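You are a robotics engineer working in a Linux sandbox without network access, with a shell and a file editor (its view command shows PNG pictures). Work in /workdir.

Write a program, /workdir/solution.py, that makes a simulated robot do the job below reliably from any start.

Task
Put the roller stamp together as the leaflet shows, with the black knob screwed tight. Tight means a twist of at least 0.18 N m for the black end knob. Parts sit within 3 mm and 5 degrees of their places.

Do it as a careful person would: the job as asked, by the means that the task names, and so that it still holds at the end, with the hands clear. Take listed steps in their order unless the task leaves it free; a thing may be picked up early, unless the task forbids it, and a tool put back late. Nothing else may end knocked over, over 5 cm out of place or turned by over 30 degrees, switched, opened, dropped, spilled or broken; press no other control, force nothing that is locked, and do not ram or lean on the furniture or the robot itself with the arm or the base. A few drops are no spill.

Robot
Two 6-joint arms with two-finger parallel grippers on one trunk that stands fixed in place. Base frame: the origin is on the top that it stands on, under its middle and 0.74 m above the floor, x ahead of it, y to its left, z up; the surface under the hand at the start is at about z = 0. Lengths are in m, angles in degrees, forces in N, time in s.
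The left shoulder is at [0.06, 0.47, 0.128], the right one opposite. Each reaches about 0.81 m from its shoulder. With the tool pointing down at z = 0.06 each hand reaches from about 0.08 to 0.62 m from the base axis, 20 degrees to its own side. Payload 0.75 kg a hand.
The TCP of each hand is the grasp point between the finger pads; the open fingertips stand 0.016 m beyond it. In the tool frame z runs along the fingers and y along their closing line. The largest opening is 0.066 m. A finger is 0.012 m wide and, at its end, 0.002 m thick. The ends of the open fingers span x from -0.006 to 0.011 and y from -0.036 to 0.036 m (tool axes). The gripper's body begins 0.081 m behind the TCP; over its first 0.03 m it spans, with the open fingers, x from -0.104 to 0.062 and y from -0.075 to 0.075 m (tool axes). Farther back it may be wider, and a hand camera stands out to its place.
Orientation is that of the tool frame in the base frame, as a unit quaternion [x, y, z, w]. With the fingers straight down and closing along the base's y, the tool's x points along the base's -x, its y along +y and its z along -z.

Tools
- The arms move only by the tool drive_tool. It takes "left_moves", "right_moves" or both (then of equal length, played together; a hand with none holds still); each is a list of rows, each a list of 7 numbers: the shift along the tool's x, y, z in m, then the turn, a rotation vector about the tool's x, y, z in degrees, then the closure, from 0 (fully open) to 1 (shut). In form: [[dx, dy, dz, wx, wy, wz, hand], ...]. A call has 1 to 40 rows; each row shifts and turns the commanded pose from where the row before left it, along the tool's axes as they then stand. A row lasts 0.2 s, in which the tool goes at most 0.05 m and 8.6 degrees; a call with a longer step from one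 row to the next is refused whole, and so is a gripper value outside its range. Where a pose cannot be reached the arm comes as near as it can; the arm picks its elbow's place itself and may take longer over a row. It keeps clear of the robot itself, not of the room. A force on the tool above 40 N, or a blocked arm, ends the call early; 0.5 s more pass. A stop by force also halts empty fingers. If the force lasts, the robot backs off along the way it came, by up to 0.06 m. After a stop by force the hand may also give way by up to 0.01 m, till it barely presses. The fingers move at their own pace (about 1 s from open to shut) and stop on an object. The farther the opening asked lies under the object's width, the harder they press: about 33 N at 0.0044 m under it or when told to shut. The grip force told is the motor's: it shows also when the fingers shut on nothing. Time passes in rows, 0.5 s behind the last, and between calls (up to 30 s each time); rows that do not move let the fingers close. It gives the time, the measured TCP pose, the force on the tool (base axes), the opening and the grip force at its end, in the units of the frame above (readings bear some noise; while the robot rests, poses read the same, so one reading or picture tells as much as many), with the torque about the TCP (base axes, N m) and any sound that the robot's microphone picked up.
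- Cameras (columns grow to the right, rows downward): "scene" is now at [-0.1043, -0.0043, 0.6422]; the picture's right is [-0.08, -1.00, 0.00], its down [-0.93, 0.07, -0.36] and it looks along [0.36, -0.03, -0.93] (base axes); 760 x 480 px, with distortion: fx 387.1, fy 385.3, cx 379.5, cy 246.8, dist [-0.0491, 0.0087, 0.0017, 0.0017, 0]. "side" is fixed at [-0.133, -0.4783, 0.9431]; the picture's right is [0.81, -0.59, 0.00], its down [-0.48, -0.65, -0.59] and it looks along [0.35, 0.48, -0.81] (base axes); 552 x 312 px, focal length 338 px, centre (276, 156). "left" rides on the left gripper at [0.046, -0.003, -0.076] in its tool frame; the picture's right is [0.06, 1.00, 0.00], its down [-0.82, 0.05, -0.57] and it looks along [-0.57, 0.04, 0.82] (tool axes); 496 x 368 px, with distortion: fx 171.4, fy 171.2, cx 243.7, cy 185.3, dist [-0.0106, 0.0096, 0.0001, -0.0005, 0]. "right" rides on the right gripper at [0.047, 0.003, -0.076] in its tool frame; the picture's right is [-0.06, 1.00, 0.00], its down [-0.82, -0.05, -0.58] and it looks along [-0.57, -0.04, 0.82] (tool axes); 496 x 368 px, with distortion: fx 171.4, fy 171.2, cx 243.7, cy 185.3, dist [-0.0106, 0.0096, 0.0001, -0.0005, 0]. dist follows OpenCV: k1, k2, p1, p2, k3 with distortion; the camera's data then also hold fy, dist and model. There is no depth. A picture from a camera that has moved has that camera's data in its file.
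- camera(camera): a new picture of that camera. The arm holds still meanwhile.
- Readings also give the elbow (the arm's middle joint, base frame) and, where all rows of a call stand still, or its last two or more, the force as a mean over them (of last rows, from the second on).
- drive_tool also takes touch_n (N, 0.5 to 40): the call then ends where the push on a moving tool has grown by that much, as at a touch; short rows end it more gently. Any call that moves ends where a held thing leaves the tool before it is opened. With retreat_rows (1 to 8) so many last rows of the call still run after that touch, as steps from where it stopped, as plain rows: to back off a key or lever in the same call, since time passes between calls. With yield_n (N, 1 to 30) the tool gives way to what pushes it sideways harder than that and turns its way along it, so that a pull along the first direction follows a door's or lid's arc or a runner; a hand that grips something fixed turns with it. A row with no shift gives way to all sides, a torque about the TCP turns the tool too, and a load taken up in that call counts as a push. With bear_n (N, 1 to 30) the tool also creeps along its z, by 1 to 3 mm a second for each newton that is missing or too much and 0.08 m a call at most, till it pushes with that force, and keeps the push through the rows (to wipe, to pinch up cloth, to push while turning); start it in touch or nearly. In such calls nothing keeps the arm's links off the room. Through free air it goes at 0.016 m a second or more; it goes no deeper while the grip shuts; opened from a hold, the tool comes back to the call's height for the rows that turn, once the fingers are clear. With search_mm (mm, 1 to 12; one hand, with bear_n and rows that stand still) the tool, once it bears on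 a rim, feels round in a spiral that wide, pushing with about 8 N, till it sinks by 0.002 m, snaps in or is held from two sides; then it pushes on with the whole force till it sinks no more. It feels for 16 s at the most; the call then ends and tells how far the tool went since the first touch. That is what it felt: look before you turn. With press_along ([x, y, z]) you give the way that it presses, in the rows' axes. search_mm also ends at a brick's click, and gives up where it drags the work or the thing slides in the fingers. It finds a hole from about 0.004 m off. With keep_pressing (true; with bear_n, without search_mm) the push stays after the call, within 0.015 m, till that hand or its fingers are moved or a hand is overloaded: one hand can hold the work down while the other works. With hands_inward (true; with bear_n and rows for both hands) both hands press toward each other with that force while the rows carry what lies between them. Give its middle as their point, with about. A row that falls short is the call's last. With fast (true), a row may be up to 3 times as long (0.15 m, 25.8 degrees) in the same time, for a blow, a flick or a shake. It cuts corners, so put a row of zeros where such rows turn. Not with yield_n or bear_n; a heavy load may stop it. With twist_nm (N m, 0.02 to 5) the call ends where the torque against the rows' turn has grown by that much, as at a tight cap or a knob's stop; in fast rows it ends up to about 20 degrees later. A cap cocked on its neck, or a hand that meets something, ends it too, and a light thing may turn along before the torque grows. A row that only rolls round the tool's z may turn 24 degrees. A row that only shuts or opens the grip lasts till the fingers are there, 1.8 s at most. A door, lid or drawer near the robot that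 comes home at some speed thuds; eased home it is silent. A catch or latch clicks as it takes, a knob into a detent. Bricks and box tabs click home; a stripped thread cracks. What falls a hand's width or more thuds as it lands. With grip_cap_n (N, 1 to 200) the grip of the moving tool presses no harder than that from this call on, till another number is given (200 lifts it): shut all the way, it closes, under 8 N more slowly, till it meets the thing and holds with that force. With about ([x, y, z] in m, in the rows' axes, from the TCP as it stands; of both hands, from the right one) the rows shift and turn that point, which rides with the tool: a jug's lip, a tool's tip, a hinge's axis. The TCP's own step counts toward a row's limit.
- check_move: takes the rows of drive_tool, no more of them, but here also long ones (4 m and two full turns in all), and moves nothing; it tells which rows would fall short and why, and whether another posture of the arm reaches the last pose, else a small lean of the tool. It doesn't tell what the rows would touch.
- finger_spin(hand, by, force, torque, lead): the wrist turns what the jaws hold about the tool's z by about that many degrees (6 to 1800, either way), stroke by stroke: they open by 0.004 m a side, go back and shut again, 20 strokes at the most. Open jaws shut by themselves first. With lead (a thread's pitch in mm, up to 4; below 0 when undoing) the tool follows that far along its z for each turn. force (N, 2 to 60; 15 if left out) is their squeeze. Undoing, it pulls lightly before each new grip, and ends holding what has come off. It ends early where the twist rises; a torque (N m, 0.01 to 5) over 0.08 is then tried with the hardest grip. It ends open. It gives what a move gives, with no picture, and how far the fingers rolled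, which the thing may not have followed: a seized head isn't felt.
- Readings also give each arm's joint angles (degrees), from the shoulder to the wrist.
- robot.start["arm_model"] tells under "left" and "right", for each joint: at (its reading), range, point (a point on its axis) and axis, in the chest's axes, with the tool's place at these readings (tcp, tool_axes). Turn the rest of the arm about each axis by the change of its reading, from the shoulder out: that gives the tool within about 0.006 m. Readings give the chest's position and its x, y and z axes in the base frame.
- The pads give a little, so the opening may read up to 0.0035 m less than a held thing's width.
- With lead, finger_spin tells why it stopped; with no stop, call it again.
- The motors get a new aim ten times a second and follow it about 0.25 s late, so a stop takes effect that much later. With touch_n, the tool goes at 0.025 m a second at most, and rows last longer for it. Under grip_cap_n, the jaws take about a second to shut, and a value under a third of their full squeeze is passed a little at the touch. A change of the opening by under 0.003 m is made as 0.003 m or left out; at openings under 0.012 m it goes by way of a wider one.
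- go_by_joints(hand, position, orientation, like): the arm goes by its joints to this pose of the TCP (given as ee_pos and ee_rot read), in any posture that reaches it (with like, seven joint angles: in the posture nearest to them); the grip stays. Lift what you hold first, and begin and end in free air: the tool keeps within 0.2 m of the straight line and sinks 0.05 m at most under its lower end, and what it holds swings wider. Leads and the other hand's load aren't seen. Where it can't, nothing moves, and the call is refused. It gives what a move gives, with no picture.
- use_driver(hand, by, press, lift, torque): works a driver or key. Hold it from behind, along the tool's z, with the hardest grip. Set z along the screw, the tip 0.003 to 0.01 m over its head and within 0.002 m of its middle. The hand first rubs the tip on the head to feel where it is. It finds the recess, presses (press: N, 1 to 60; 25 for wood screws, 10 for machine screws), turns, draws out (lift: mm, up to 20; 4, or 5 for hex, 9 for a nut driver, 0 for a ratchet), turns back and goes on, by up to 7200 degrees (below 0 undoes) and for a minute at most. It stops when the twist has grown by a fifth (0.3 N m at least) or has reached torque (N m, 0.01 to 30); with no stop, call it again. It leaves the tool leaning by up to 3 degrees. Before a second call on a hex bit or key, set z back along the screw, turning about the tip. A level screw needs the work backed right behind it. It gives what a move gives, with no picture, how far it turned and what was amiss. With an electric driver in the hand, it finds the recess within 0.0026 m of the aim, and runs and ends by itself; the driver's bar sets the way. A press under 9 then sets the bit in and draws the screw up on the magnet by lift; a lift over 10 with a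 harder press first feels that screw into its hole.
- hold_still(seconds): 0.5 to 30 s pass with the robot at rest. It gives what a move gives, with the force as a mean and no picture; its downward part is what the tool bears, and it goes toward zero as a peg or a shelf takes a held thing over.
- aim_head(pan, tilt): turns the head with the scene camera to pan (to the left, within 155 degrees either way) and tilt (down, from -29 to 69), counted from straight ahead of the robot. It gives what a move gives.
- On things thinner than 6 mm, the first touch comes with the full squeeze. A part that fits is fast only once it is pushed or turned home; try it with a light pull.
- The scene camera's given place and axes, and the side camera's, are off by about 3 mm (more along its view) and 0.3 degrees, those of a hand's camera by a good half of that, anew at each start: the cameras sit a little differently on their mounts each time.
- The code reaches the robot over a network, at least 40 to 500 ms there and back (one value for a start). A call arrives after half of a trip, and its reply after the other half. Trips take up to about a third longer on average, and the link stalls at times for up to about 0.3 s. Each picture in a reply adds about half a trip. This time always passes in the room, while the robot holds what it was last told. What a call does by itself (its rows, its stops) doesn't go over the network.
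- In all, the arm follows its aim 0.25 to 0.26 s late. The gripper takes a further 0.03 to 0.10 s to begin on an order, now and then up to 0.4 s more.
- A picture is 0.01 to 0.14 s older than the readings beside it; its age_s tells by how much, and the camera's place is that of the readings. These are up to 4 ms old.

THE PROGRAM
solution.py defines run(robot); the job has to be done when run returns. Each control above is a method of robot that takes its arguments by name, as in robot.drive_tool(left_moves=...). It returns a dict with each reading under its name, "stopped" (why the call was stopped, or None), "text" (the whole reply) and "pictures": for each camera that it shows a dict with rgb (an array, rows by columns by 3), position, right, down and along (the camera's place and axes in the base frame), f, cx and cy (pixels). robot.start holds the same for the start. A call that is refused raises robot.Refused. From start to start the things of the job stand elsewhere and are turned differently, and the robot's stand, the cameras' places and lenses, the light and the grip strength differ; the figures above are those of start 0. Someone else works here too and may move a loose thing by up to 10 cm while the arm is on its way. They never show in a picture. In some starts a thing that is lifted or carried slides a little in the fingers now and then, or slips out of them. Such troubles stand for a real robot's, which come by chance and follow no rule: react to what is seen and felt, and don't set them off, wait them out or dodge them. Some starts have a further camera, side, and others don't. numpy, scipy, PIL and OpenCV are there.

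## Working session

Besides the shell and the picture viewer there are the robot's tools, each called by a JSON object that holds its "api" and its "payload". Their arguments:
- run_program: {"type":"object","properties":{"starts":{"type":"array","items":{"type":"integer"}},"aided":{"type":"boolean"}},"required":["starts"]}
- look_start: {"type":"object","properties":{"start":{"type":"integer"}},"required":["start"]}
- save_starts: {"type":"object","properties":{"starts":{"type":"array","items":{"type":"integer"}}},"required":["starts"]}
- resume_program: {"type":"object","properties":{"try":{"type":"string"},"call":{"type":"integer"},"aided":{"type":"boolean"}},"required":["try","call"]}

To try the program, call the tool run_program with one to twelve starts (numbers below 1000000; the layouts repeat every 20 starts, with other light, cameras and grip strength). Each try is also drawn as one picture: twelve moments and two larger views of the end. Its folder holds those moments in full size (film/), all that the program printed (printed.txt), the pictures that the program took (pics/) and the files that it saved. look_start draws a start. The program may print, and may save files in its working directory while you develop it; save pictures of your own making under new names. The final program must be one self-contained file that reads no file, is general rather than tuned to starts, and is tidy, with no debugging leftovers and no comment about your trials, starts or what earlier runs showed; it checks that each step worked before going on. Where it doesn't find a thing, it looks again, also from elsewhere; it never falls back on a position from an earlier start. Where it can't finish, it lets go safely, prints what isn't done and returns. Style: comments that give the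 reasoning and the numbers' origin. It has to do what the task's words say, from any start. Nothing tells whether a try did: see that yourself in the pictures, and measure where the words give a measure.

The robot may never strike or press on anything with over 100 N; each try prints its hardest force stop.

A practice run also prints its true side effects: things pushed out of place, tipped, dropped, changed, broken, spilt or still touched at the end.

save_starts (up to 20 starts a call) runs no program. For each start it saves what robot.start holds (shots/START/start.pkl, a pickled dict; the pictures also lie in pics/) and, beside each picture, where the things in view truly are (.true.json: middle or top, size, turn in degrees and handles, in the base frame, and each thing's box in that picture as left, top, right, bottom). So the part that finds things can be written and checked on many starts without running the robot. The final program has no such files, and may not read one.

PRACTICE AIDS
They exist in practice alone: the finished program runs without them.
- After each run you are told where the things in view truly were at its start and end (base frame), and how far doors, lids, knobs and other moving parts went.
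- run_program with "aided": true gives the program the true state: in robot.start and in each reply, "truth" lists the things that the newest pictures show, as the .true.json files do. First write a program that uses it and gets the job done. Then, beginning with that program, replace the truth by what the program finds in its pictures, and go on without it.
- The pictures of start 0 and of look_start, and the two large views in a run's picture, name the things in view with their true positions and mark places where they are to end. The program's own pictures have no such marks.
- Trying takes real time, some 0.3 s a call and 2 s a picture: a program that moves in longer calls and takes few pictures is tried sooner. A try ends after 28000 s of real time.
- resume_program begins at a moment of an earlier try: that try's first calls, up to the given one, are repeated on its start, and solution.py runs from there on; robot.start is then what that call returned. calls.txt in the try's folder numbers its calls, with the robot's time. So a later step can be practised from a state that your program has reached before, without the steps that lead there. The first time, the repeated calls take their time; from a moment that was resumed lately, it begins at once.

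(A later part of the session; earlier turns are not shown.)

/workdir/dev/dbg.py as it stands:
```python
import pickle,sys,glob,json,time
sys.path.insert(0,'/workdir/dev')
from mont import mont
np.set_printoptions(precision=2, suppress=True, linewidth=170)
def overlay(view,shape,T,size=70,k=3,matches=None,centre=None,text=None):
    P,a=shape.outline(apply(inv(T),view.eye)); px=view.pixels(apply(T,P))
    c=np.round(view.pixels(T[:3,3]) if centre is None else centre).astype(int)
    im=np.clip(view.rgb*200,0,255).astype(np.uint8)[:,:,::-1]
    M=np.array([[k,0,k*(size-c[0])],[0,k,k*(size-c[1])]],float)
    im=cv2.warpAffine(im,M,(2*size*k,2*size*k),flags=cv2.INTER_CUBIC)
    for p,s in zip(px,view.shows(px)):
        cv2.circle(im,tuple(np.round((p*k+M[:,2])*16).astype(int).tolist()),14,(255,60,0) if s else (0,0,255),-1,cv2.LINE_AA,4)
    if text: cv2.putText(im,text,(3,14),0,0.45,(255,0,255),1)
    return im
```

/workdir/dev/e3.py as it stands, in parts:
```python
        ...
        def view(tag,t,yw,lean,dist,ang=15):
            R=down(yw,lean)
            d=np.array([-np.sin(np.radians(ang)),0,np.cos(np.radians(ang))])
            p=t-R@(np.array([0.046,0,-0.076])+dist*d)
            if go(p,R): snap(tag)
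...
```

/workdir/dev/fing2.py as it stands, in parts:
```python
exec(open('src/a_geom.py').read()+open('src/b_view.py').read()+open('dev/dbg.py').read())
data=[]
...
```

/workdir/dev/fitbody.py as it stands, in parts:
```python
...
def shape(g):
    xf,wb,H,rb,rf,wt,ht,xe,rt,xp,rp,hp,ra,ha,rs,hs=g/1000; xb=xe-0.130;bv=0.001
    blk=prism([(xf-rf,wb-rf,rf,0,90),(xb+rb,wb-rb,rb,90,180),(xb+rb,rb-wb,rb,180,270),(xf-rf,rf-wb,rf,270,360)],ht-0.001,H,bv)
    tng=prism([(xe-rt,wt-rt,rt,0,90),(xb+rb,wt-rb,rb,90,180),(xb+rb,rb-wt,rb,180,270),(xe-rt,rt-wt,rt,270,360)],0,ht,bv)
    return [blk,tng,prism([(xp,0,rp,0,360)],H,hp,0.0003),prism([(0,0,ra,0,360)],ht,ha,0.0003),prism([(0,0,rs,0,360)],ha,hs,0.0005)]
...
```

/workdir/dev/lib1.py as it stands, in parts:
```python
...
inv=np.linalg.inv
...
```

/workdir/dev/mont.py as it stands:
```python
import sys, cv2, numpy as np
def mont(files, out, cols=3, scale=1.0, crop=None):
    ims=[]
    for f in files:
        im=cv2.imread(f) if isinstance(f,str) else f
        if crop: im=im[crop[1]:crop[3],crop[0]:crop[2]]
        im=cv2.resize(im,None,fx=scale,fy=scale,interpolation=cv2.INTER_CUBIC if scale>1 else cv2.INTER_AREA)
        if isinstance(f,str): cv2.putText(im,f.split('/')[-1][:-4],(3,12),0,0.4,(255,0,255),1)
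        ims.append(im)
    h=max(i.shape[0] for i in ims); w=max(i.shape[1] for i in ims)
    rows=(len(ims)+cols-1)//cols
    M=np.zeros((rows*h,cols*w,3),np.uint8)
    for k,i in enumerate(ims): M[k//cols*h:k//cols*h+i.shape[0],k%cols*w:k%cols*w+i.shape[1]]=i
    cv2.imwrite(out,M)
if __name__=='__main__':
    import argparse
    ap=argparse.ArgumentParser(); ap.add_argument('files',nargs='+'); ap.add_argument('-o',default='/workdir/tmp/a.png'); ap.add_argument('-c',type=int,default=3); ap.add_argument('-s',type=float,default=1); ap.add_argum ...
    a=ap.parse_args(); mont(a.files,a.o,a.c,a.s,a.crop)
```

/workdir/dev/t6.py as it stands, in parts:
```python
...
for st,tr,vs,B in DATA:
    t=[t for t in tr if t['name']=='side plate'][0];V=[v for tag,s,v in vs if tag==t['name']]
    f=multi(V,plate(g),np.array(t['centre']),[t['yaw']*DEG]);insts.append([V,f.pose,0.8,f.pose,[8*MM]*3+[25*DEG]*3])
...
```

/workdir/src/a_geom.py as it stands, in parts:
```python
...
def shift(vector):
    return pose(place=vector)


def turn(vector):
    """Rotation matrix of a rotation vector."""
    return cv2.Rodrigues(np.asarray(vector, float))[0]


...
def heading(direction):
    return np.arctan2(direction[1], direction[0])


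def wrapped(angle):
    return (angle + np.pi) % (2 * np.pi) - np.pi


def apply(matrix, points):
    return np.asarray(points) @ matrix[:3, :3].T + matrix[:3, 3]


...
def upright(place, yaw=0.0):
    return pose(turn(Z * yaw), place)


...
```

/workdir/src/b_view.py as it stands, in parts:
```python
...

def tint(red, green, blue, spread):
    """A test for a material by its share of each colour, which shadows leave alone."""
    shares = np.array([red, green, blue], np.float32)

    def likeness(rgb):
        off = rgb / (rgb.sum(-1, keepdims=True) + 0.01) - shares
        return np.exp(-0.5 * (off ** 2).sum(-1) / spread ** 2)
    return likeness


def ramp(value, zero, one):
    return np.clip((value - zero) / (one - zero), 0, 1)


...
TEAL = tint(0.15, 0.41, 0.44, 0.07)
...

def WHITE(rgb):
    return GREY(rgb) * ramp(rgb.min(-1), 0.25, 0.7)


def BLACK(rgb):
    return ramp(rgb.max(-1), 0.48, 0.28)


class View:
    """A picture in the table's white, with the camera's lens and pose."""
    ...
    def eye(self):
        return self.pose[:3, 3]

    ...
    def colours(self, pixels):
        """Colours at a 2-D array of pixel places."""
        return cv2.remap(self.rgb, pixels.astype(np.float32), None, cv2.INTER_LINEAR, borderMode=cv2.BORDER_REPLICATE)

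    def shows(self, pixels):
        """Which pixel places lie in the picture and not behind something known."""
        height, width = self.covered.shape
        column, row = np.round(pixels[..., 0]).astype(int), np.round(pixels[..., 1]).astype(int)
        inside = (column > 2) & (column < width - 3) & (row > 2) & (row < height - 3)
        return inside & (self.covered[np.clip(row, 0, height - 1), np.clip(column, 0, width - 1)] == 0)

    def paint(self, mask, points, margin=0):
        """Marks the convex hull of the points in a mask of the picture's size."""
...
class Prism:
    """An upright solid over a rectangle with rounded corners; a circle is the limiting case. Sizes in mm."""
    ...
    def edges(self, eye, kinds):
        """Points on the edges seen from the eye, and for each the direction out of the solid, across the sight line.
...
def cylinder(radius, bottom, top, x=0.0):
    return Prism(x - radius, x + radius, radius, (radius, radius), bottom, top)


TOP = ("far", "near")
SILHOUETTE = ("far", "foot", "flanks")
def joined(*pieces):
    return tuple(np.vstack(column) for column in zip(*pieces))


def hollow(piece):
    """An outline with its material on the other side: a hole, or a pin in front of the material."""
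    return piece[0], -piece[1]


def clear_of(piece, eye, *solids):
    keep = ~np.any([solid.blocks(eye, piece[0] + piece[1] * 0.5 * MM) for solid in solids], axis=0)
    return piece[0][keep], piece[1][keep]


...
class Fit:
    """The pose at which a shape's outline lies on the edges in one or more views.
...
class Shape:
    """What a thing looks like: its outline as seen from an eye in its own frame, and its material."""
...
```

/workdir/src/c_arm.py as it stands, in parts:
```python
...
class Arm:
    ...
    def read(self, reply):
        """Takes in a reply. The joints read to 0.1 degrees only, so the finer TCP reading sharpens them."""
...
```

View /workdir/tmp/b.png

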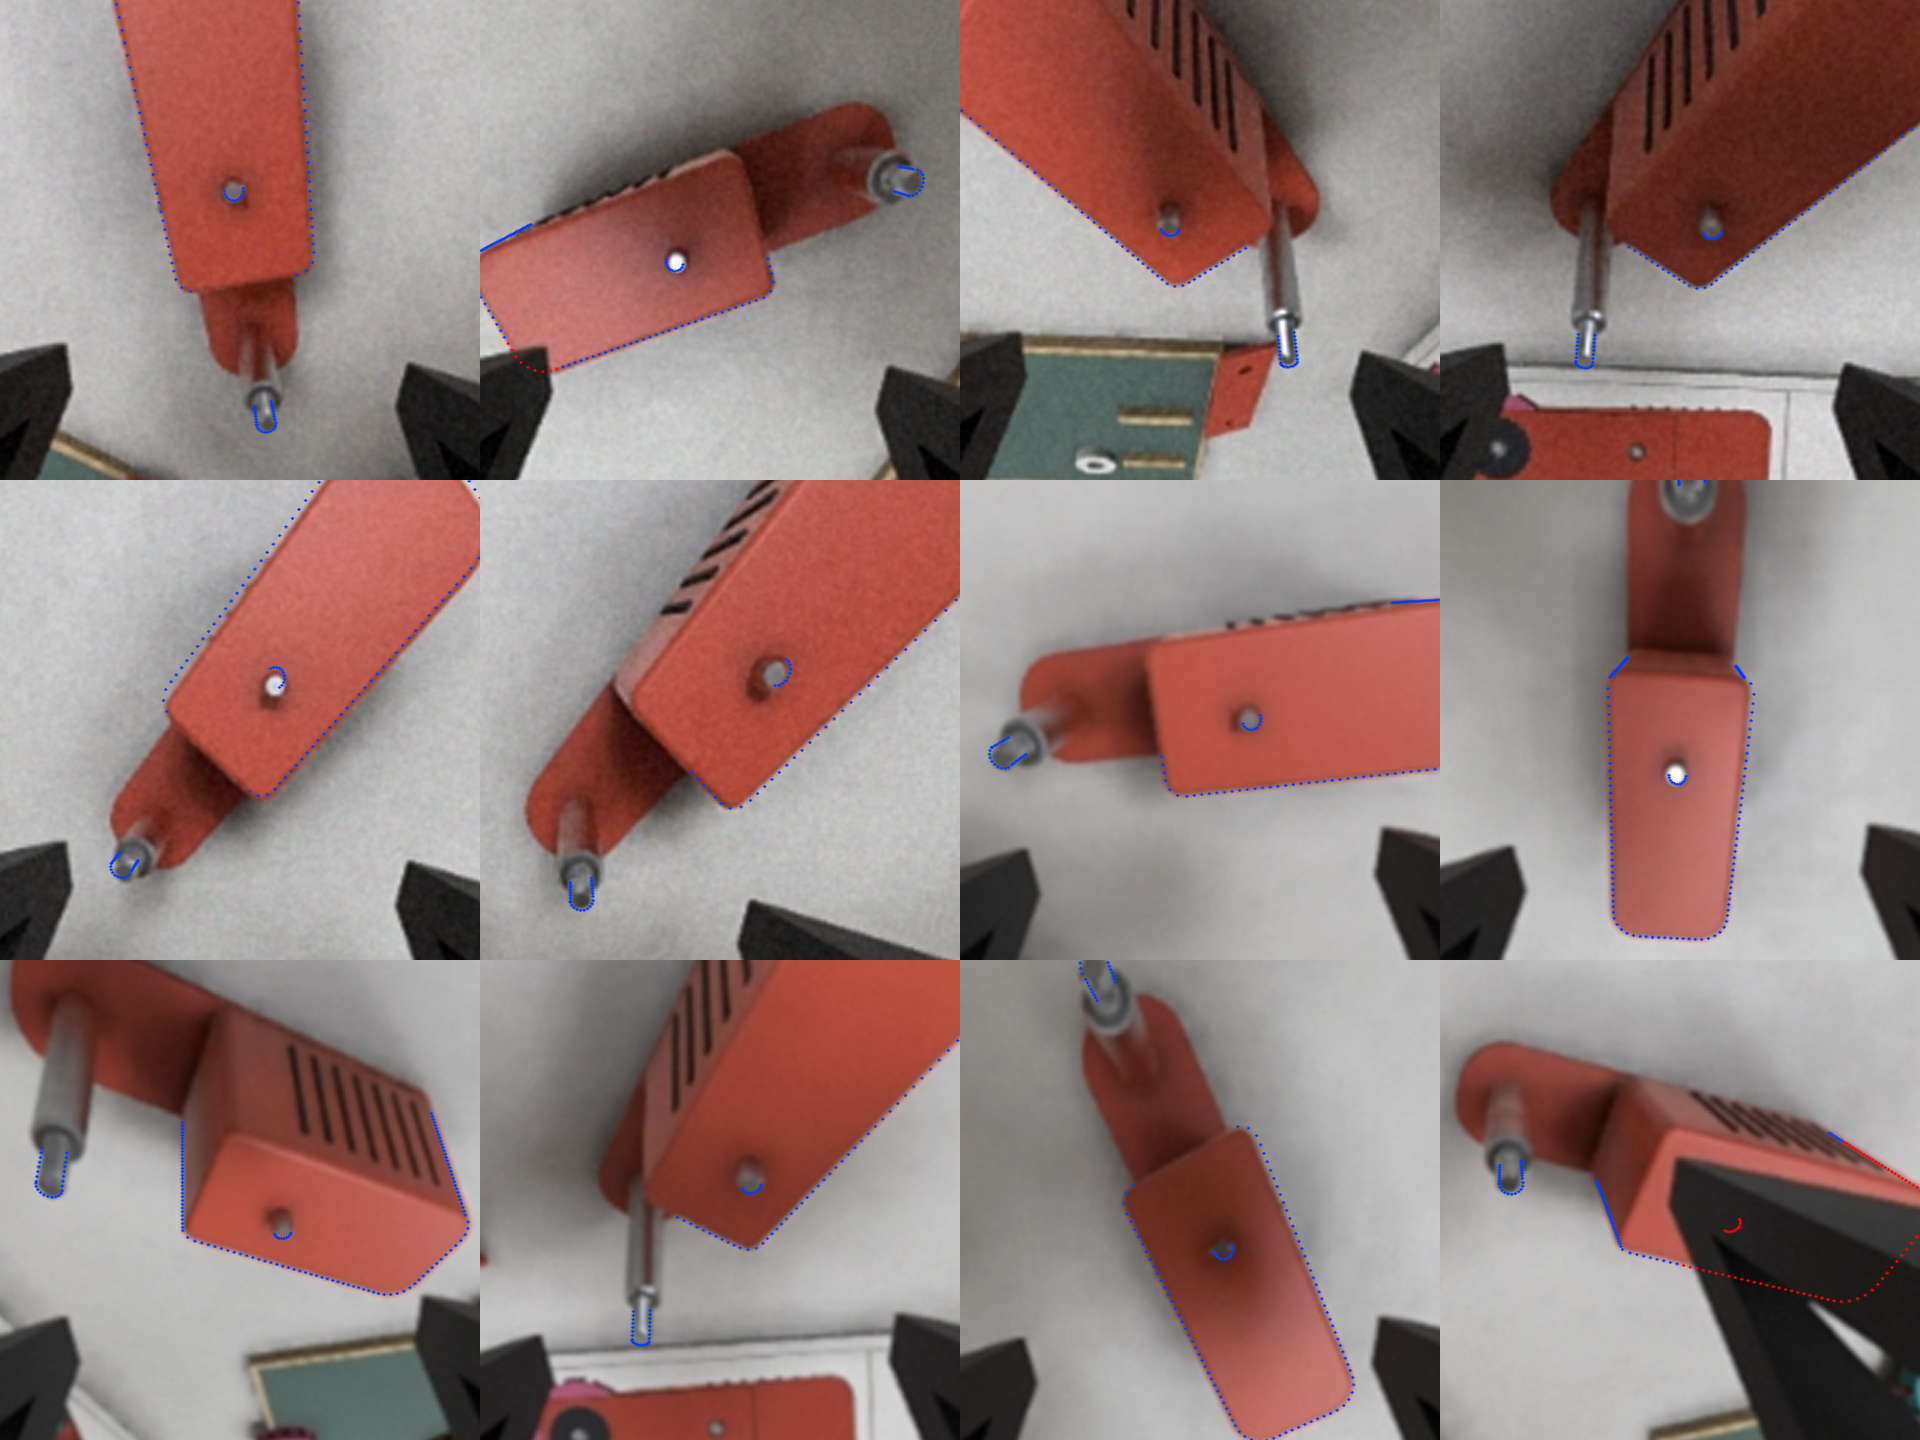

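```bash
cd /workdir; python3 - <<'E'
s=open('src/b_view.py').read()
a=s.index('def tint(');b=s.index('def ramp(')
s=s[:a]+'''def tint(red, green, blue, spread, palest=0.55):
    """A test for a material by its share of each colour, which shadows leave alone and gloss only pales."""
    hue = np.array([red, green, blue], np.float32) - 1 / 3

    def likeness(rgb):
        off = (rgb + 0.01) / (rgb.sum(-1, keepdims=True) + 0.03) - 1 / 3
        depth = np.clip(off @ hue / max(hue @ hue, 1e-9), palest, 1.4)
        return np.exp(-0.5 * ((off - depth[..., None] * hue) ** 2).sum(-1) / spread ** 2)
    return likeness


'''+s[b:]
a=s.index('TEAL = ');b=s.index('def WHITE')
s=s[:a]+'''TEAL = tint(0.15, 0.41, 0.44, 0.035, 0.65)
YELLOW = tint(0.47, 0.39, 0.14, 0.025, 0.75)
PINK = tint(0.43, 0.24, 0.33, 0.022, 0.65)
RED = tint(0.57, 0.24, 0.19, 0.025, 0.45)
FELT = tint(0.297, 0.359, 0.344, 0.014, 0.9)
GREY = tint(1 / 3, 1 / 3, 1 / 3, 0.025)


'''+s[b:]
open('src/b_view.py','w').write(s)
E
cat > src/d_things.py <<'E'


# ---------------------------------------------------------------- the things (sizes in mm, measured in pictures)

# The body's frame: origin on the table under the axle, x from the block toward the axle.
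BLOCK = Prism(-112.3, -34.0, 18.2, (8.3, 4.7), 0, 56.8, bevel=1.0, pitch=2.0)
TONGUE = Prism(-60, 18, 18, (2, 17), 0, 4, pitch=3.0)
AXLE = cylinder(5.5, 4, 57)
STUD = cylinder(2.65, 57, 72)
PIN = cylinder(2.2, 57, 63.7, x=-57.0)
STACK = cylinder(24, 4, 57)             # the room that the wheels take up
FELT_SQUARE = Prism(-86, 86, 86, (0.01, 0.01), 0, 9, pitch=5.0)
BOARD = Prism(-90, 90, 90, (0.01, 0.01), 0, 9, pitch=2.0)
BOARD_SHAPE = Shape(lambda eye: FELT_SQUARE.edges(eye, TOP), FELT)


class Thing(Shape):
    """A loose thing. Its frame's z is its axis; solids give its bulk, width is what the fingers close on."""

    def __init__(self, name, outline, material, solids, width):
        super().__init__(outline, material)
        self.name, self.solids, self.width = name, solids, width * MM
        self.corners = np.vstack([solid.corners for solid in solids])
        self.half_height = self.corners[:, 2].max()
        self.pose = None


def make_body():
    def outline(eye):
        return joined(clear_of(BLOCK.edges(eye, ("far", "flanks")), eye, TONGUE), hollow(PIN.edges(eye, ("far",))))
    return Thing("body", outline, RED, [BLOCK, TONGUE, AXLE, STUD], 37)


def make_ring(name, material, radius, thickness):
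    rim, bore = (cylinder(r, -thickness / 2, thickness / 2) for r in (radius, 6.2))
    return Thing(name, lambda eye: joined(rim.edges(eye, TOP), hollow(bore.edges(eye, TOP))), material, [rim], 2 * radius)


def make_plate():
    slab = Prism(-44, 44, 15.9, (1, 1), -2.5, 2.5, bevel=0.8)
    holes = [cylinder(3.6, -2.5, 2.1, x) for x in (-28.7, 28.7)]
    return Thing("side plate", lambda eye: joined(slab.edges(eye, ("far",)), *(hollow(hole.edges(eye, TOP)) for hole in holes)),
                 RED, [slab], 32)


def make_knob():
    disc, hub, bore = cylinder(12.9, -2.2, 8), cylinder(7.4, -8, -2.2), cylinder(3.0, -8, 8)

    def outline(eye):
        # The bore's mouth shows on whichever end faces the eye.
        mirror = np.array([1, 1, 1 if eye[2] > 0 else -1])
        mouth = tuple(column * mirror for column in hollow(bore.edges(eye * mirror, TOP)))
        return joined(clear_of(disc.edges(eye, SILHOUETTE), eye, hub), clear_of(hub.edges(eye, SILHOUETTE), eye, disc), mouth)
    return Thing("knob", outline, BLACK, [disc, hub], 26)


# ---------------------------------------------------------------- finding things from above

CELL = 1.5 * MM
GRID = np.stack(np.meshgrid(np.arange(-0.06, 0.62, CELL), np.arange(-0.62, 0.62, CELL), [0.0], indexing="ij"), -1)[:, :, 0]


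def cells(points):
    """(column, row) in the grid under these points."""
    return (np.asarray(points)[..., 1::-1] - GRID[0, 0, 1::-1]) / CELL


def footprint(points, mask=None, value=1):
    """Paints what lies under the points' convex hull onto a map of the grid's size."""
    mask = np.zeros(GRID.shape[:2], np.float32) if mask is None else mask
    return cv2.fillConvexPoly(mask, cv2.convexHull(np.round(cells(points) * 16).astype(np.int32)), float(value), shift=4)


def from_above(view, height):
    """The picture laid onto the grid at that height, and where it has anything to show."""
    pixels = view.pixels(GRID + Z * height)
    return view.colours(pixels), view.shows(pixels)


def stencil(outline_points):
    """A kernel that takes the mean over a convex outline round the origin."""
    size = int(np.abs(outline_points[:, :2]).max() / CELL) + 8
    hull = cv2.convexHull(np.round((outline_points[:, 1::-1] / CELL + size) * 16).astype(np.int32))
    return cv2.fillConvexPoly(np.zeros((2 * size + 1,) * 2, np.float32), hull, 1.0, shift=4)


def blob_score(likeness, mask, border=0.5):
    """How fully the material fills the mask at each place, less a share of how much of it lies just outside."""
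    outside = cv2.dilate(mask, np.ones((11, 11))) - cv2.dilate(mask, np.ones((5, 5)))
    return cv2.filter2D(likeness.astype(np.float32), -1, mask / mask.sum() - border * outside / outside.sum())


def peaks(score, least, count=4):
    """The best places of a score map, 2 cm apart at least, as (row, column)."""
    score, found = score.copy(), []
    while len(found) < count and score.max() > least:
        row, column = np.unravel_index(np.argmax(score), score.shape)
        found.append((row, column))
        cv2.circle(score, (int(column), int(row)), int(20 * MM / CELL), 0, -1)
    return found


def find_boards(view):
    """The two felt-covered boards, the left one first."""
    rgb, seen = from_above(view, 9 * MM)
    felt = (cv2.blur(FELT(cv2.blur(rgb, (3, 3))) * (rgb.max(-1) > 0.25) * seen, (3, 3)) > 0.5).astype(np.uint8)
    _, labels, stats, _ = cv2.connectedComponentsWithStats(felt)
    boards = []
    for label in 1 + np.argsort(-stats[1:, cv2.CC_STAT_AREA])[:4]:
        centre, size, angle = cv2.minAreaRect((GRID[labels == label][:, :2] / MM).astype(np.float32))
        if 150 < min(size) and max(size) < 200:
            guess = upright(np.r_[centre, 0] * MM, wrapped(4 * angle * DEG) / 4)
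            boards.append(Fit([view], BOARD_SHAPE, guess, [10 * MM, 10 * MM, 0.1 * MM, 1e-3, 1e-3, 5 * DEG], (5, 3, 2, 1.5)).pose)
    return sorted(boards[:2], key=lambda board: -board[1, 3])


def find_leaflet(view):
    """The middle of the leaflet's foot, with x pointing under the leaflet.

    Its bottom row has a red drawing larger than any real part; the foot is the long edge from shadow
    to white a few centimetres in front of that.
    """
    rgb, seen = from_above(view, 0.0)
    _, _, stats, centres = cv2.connectedComponentsWithStats(((RED(rgb) > 0.5) & seen & (GRID[..., 0] > 0.28)).astype(np.uint8))
    wide = [i for i in range(1, len(stats)) if stats[i, cv2.CC_STAT_WIDTH] * CELL > 0.14 and stats[i, cv2.CC_STAT_AREA] * CELL ** 2 > 0.006]
    if not wide:
        return None
    drawing = GRID[tuple(np.round(centres[wide[0]][::-1]).astype(int))]
    rise = np.clip(ndimage.gaussian_filter(rgb.min(-1), 1.5, order=(1, 0)), -0.02, 0.02)
    feet = [upright(drawing, yaw * DEG) @ shift([-ahead, 0.1, 0])
            for yaw in np.arange(-15, 15.1, 1.0) for ahead in np.arange(0.05, 0.10, CELL)]
    line = np.linspace(-0.19, 0.19, 100)[:, None] * Y
    return max(feet, key=lambda foot: ndimage.map_coordinates(rise, cells(apply(foot, line)).T[::-1], order=1).sum())


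def find_body(view, body, open_ground):
    """The upright body's pose: its silhouette is tried on the red patches, turned every way."""
    height = 30 * MM
    rgb, seen = from_above(view, height)
    red = RED(rgb) * seen * open_ground
    best, found = 0.55, None
    for row, column in peaks(cv2.GaussianBlur(red.astype(np.float32), (0, 0), 12), 0.3, 2):
        window = np.s_[max(row - 90, 0):row + 90, max(column - 90, 0):column + 90]
        for yaw in np.arange(0, 360, 6) * DEG:
            trial = upright(GRID[row, column], yaw) @ shift(X * 60 * MM)
            mask = np.zeros((201, 201), np.float32)
            for solid in (BLOCK, TONGUE):
                rays = apply(trial, solid.corners) - view.eye
                shadow = view.eye + rays * (height - view.eye[2]) / rays[:, 2:]
                hull = cv2.convexHull(np.round((cells(shadow) - [column, row] + 100) * 16).astype(np.int32))
                cv2.fillConvexPoly(mask, hull, 1.0, shift=4)
            score = blob_score(red[window], mask)
            if score.max() > best:
                at = np.unravel_index(np.argmax(score), score.shape)
                best, found = score.max(), shift(GRID[window][at] - GRID[row, column]) @ trial
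    if found is None:
        return None
    return Fit([view], body, found, [4 * MM, 4 * MM, 0.1 * MM, 1e-3, 1e-3, 4 * DEG], (3, 2, 1.5)).pose


def find_part(view, part, open_ground):
    """Places where the part seems to lie, the likeliest first."""
    height = 17 * MM
    rgb, seen = from_above(view, height)
    rim, yaws = part.solids[0].corners, np.zeros(1)
    if part.material is WHITE:
        # A white ring hardly stands out from the table, but its dark hole with white all round does.
        pale = rgb.min(-1) * GREY(rgb)
        ring = [np.roll(pale, np.round(10 * MM / CELL * np.array([np.cos(a), np.sin(a)])).astype(int), (0, 1))
                for a in np.arange(12) * 30 * DEG]
        scores = [2 * (np.sort(ring, axis=0)[1:6].mean(0) - cv2.blur(rgb.max(-1), (3, 3))) + 0.25]
    else:
        if part.material is RED:
            yaws = np.arange(0, 180, 7.5) * DEG
        likeness = part.material(rgb) * seen
        scores = [blob_score(likeness, stencil(0.9 * rim @ turn(Z * yaw).T), 0.8) for yaw in yaws]
    best = np.max(scores, axis=0) * seen * open_ground
    DEBUG[part.name] = [round(float(best[at]), 2) for at in peaks(best, 0.1)]  # dev
    return [upright(GRID[at] + Z * (height - part.half_height / 2), yaws[np.argmax([score[at] for score in scores])])
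            for at in peaks(best, 0.35)]
E
cat > dev/t7.py <<'E'
LOG=[];DEBUG={}
exec(''.join(open(f'/workdir/src/{n}.py').read() for n in('a_geom','b_view','c_arm','d_things'))+open('/workdir/dev/dbg.py').read())
P=[make_ring('teal dot wheel',TEAL,22.9,12),make_ring('yellow star wheel',YELLOW,22.9,12),make_ring('pink heart wheel',PINK,22.9,12),make_ring('white spacer',WHITE,14.1,8),make_plate(),make_knob()]
body=make_body();ims=[]
for s in range(20):
    t0=time.time()
    st=pickle.load(open(f'shots/{s}/start.pkl','rb'));th=json.load(open(f'shots/{s}/pics/000_scene.true.json'))['things']
    v=View(st['pictures']['scene'])
    B=find_boards(v);L=find_leaflet(v)
    def ground(h):
        g=(GRID[...,0]>0.02)
        for c,r in(((0,0),0.07),((0.06,0.47),0.1),((0.06,-0.47),0.1)): g&=norm(GRID[...,:2]-c,axis=-1)>r
        if L is not None:
            l=apply(inv(L),GRID);g&=~((l[...,0]>-0.01)&(np.abs(l[...,1])<0.22+0.25*l[...,0]))
        return g
    G=ground(0);b=find_body(v,body,G)
    tb=[t for t in th if 'body' in t['name']][0];T=upright([*tb['centre'][:2],0],tb['yaw']*DEG)@shift(X*0.047)
    print(s,'boards',len(B),'leaflet',None if L is None else (L[:2,3].round(3).tolist(),round(heading(L[:3,0])/DEG)),'body',None if b is None else gap(T,b)[[0,1,5]]/[MM,MM,DEG])
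    for so in body.solids: v.paint(v.covered,apply(b,so.corners),2)
    o=''
    for p in P:
        F=find_part(v,p,G);tr=[t for t in th if t['name'].endswith(p.name)]
        o+=f' {p.name[:4]}{DEBUG[p.name]} {[round(min(norm(f[:2,3]-t["centre"][:2]) for t in tr)/MM) for f in F]}'
    print('    ',o,round(time.time()-t0,1))
    im=np.clip(from_above(v,0)[0]*200,0,255).astype(np.uint8)[:,:,::-1].copy()
    if L is not None: cv2.polylines(im,[np.round(cells(apply(L,[[0,-.21,0],[0,.21,0]]))).astype(np.int32)],False,(255,0,0))
    for bd in B:
        for c in cells(apply(bd,BOARD.rim[::3])): cv2.circle(im,tuple(np.round(c).astype(int).tolist()),0,(0,0,255))
    ims.append(im[400:30:-1,730:100:-1].copy())
mont(ims,'tmp/a.png',4,0.75)
E
time python3 dev/t7.py
```

```text
0 boards 2 leaflet ([0.4, -0.011], 2) body [ 5.09  3.79 -0.67]
      teal[0.94, 0.31, 0.3, 0.27] [9] yell[0.93, 0.3, 0.27, 0.26] [10] pink[0.82, 0.37, 0.29, 0.23] [10, 12] whit[1.59, 1.53, 0.51, 0.43] [5, 5, 435, 213] side[0.91, 0.62, 0.61, 0.39] [7, 23, 20, 39] knob[0.84, 0.52, 0.51, 0.49] [6, 291, 225, 903] 1.4
1 boards 2 leaflet ([0.435, -0.102], 0) body [ 3.79  3.09 -0.02]
      teal[0.88, 0.28, 0.24, 0.19] [4] yell[0.92, 0.27, 0.26, 0.25] [7] pink[0.93, 0.28, 0.27, 0.27] [6] whit[1.6, 1.35, 0.45, 0.39] [5, 5, 135, 583] side[0.93, 0.67, 0.65, 0.44] [4, 23, 16, 42] knob[0.84, 0.51, 0.51, 0.51] [7, 94, 162, 713] 1.3
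2 boards 2 leaflet ([0.374, 0.056], -2) body [ 2.98 -0.38  0.25]
      teal[0.93, 0.33, 0.32, 0.25] [5] yell[0.94, 0.28, 0.27, 0.25] [4] pink[0.91, 0.3, 0.28, 0.27] [6] whit[1.35, 1.34, 0.9, 0.69] [1, 2, 975, 951] side[0.95, 0.68, 0.67, 0.44] [1, 19, 21, 40] knob[0.68, 0.64, 0.51, 0.51] [957, 4, 600, 159] 1.3
3 boards 2 leaflet ([0.369, 0.065], -7) body [ 1.35  0.67 -1.09]
      teal[0.92, 0.31, 0.29, 0.28] [6] yell[0.96, 0.28, 0.26, 0.26] [5] pink[0.94, 0.28, 0.27, 0.26] [5] whit[1.69, 1.3, 0.98, 0.78] [3, 4, 921, 883] side[0.92, 0.71, 0.7, 0.47] [4, 18, 23, 43] knob[0.78, 0.65, 0.54, 0.53] [4, 907, 1011, 988] 1.3
4 boards 2 leaflet ([0.406, -0.037], 0) body [ 0.99  1.23 -0.59]
      teal[0.96, 0.29, 0.28, 0.26] [4] yell[0.83, 0.23, 0.21, 0.18] [1] pink[0.92, 0.3, 0.29, 0.24] [1] whit[1.67, 1.66, 0.73, 0.66] [6, 5, 380, 424] side[0.94, 0.67, 0.66, 0.42] [5, 15, 25, 45] knob[0.99, 0.67, 0.57, 0.56] [6, 360, 341, 898] 1.3
5 boards 2 leaflet ([0.323, -0.075], 1) body [ 5.56 -1.55 -0.16]
      teal[0.88, 0.26, 0.24, 0.21] [5] yell[0.9, 0.3, 0.29, 0.22] [5] pink[0.9, 0.25, 0.25, 0.24] [8] whit[1.51, 1.39, 0.93, 0.68] [4, 3, 1019, 1043] side[0.87, 0.69, 0.66, 0.45] [4, 17, 23, 36] knob[0.96, 0.69, 0.52, 0.52] [3, 862, 257, 306] 1.3
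6 boards 2 leaflet ([0.428, 0.064], -2) body [-0.63  2.96  0.26]
      teal[0.95, 0.3, 0.3, 0.24] [3] yell[0.95, 0.27, 0.27, 0.27] [4] pink[0.91, 0.29, 0.29, 0.26] [4] whit[1.54, 1.03, 0.43, 0.43] [4, 6, 217, 334] side[0.86, 0.62, 0.61, 0.41] [11, 28, 13, 48] knob[0.99, 0.52, 0.52, 0.51] [13, 744, 105, 175] 1.3
7 boards 2 leaflet ([0.405, 0.009], -1) body [-1.08  0.49  0.3 ]
      teal[0.94, 0.28, 0.27, 0.25] [4] yell[0.96, 0.28, 0.26, 0.26] [3] pink[0.92, 0.26, 0.25, 0.24] [2] whit[1.62, 1.6, 0.86, 0.46] [4, 3, 838, 344] side[0.91, 0.63, 0.62, 0.41] [3, 17, 22, 37] knob[0.65, 0.55, 0.54, 0.51] [3, 317, 954, 684] 1.3
8 boards 2 leaflet ([0.414, -0.014], 4) body [ 1.48 -0.38  0.92]
      teal[0.97, 0.3, 0.29, 0.29] [4] yell[0.9, 0.28, 0.26, 0.24] [5] pink[0.9, 0.28, 0.28, 0.27] [5] whit[1.59, 1.52, 0.74, 0.66] [3, 2, 969, 981] side[0.92, 0.68, 0.67, 0.44] [2, 19, 22, 39] knob[0.79, 0.69, 0.54, 0.51] [6, 824, 498, 568] 1.4
9 boards 2 leaflet ([0.381, 0.148], -2) body [ 5.06  0.29 -0.12]
      teal[0.92, 0.32, 0.28, 0.26] [6] yell[0.92, 0.29, 0.28, 0.27] [7] pink[0.93, 0.27, 0.26, 0.26] [5] whit[1.58, 1.52, 0.48, 0.45] [4, 7, 102, 77] side[0.84, 0.72, 0.63, 0.49] [6, 14, 25, 34] knob[0.63, 0.52, 0.5, 0.5] [9, 394, 627, 296] 1.4
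10 boards 2 leaflet ([0.357, 0.012], -1) body [ 1.83  1.22 -0.08]
      teal[0.97, 0.29, 0.27, 0.27] [4] yell[0.93, 0.3, 0.27, 0.26] [5] pink[0.88, 0.35, 0.29, 0.25] [4] whit[1.61, 1.37, 0.84, 0.77] [2, 3, 977, 955] side[0.93, 0.67, 0.66, 0.43] [4, 22, 17, 37] knob[0.85, 0.76, 0.64, 0.56] [4, 947, 751, 597] 1.4
11 boards 2 leaflet ([0.418, -0.033], -1) body [1.71 2.2  0.55]
      teal[0.94, 0.31, 0.29, 0.25] [1] yell[0.89, 0.27, 0.26, 0.25] [3] pink[0.93, 0.29, 0.29, 0.27] [4] whit[1.6, 0.75, 0.63, 0.58] [3, 851, 516, 461] side[0.8, 0.59, 0.58, 0.38] [3, 22, 18, 42] knob[0.85, 0.6, 0.59, 0.53] [4, 884, 912, 977] 1.3
12 boards 2 leaflet ([0.376, 0.036], -1) body [ 1.04 -1.47 -0.54]
      teal[0.97, 0.31, 0.28, 0.27] [4] yell[0.92, 0.29, 0.29, 0.26] [6] pink[0.95, 0.3, 0.28, 0.27] [5] whit[1.53, 1.48, 0.66, 0.65] [1, 3, 380, 549] side[0.94, 0.68, 0.64, 0.43] [2, 19, 22, 39] knob[0.88, 0.63, 0.52, 0.51] [5, 476, 613, 175] 1.3
13 boards 2 leaflet ([0.381, -0.155], -1) body [-0.69  7.51  1.52]
      teal[0.95, 0.31, 0.3, 0.27] [9] yell[0.88, 0.26, 0.25, 0.2] [9] pink[0.93, 0.28, 0.27, 0.27] [9] whit[1.72, 1.49, 0.79, 0.74] [7, 5, 393, 334] side[0.85, 0.8, 0.64, 0.56] [9, 13, 28, 33] knob[0.87, 0.68, 0.65, 0.53] [4, 382, 441, 411] 1.3
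14 boards 2 leaflet ([0.296, -0.001], 2) body [-2.56 -5.59 -0.64]
      teal[0.93, 0.29, 0.27, 0.26] [6] yell[0.88, 0.28, 0.26, 0.24] [7] pink[0.95, 0.25, 0.25, 0.24] [6] whit[1.31, 0.87, 0.41, 0.4] [1, 2, 531, 98] side[0.93, 0.61, 0.61, 0.4] [7, 13, 27, 32] knob[0.65, 0.6, 0.51, 0.51] [844, 5, 150, 625] 1.3
15 boards 2 leaflet ([0.385, -0.092], -1) body [ 4.01 -2.4   0.11]
      teal[0.96, 0.3, 0.28, 0.28] [6] yell[0.91, 0.28, 0.26, 0.25] [6] pink[0.91, 0.27, 0.27, 0.26] [5] whit[1.72, 1.57, 1.21, 0.62] [5, 4, 615, 873] side[0.93, 0.66, 0.65, 0.41] [7, 25, 16, 36] knob[0.82, 0.7, 0.64, 0.62] [6, 535, 600, 634] 1.3
16 boards 2 leaflet ([0.438, 0.038], -1) body [ 1.67  2.85 -1.14]
      teal[0.95, 0.32, 0.29, 0.28] [4] yell[0.92, 0.27, 0.26, 0.25] [2] pink[0.88, 0.3, 0.26, 0.25] [4] whit[1.66, 1.02, 0.8, 0.75] [8, 105, 7, 106] side[0.84, 0.57, 0.55, 0.37] [8, 20, 22, 42] knob[0.66, 0.52, 0.52, 0.51] [7, 368, 100, 324] 1.3
17 boards 2 leaflet ([0.369, -0.049], 0) body [-0.12 -3.7  -0.91]
      teal[0.95, 0.3, 0.27, 0.26] [4] yell[0.96, 0.27, 0.26, 0.23] [6] pink[0.94, 0.29, 0.27, 0.26] [4] whit[1.59, 0.46, 0.37, 0.37] [5, 139, 389, 259] side[0.88, 0.69, 0.66, 0.46] [5, 25, 16, 45] knob[0.68, 0.6, 0.54, 0.52] [13, 904, 7, 264] 1.3
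18 boards 2 leaflet ([0.418, 0.066], -4) body [1.92 0.   0.26]
      teal[0.94, 0.3, 0.3, 0.3] [2] yell[0.89, 0.26, 0.26, 0.2] [2] pink[0.91, 0.31, 0.3, 0.29] [3] whit[1.57, 1.21, 0.49, 0.46] [3, 8, 24, 449] side[0.97, 0.66, 0.64, 0.44] [2, 20, 21, 39] knob[0.67, 0.52, 0.52, 0.52] [5, 294, 129, 191] 1.4
19 boards 2 leaflet ([0.377, 0.046], 2) body [ 0.63  3.99 -0.22]
      teal[0.92, 0.31, 0.31, 0.27] [7] yell[0.92, 0.3, 0.26, 0.25] [7] pink[0.92, 0.29, 0.28, 0.26] [7] whit[1.61, 0.69, 0.66, 0.57] [6, 431, 6, 372] side[0.86, 0.73, 0.68, 0.49] [5, 16, 24, 36] knob[0.97, 0.61, 0.6, 0.52] [6, 565, 534, 90] 1.3
real	0m27.602s
user	0m26.247s
sys	0m1.859s
```

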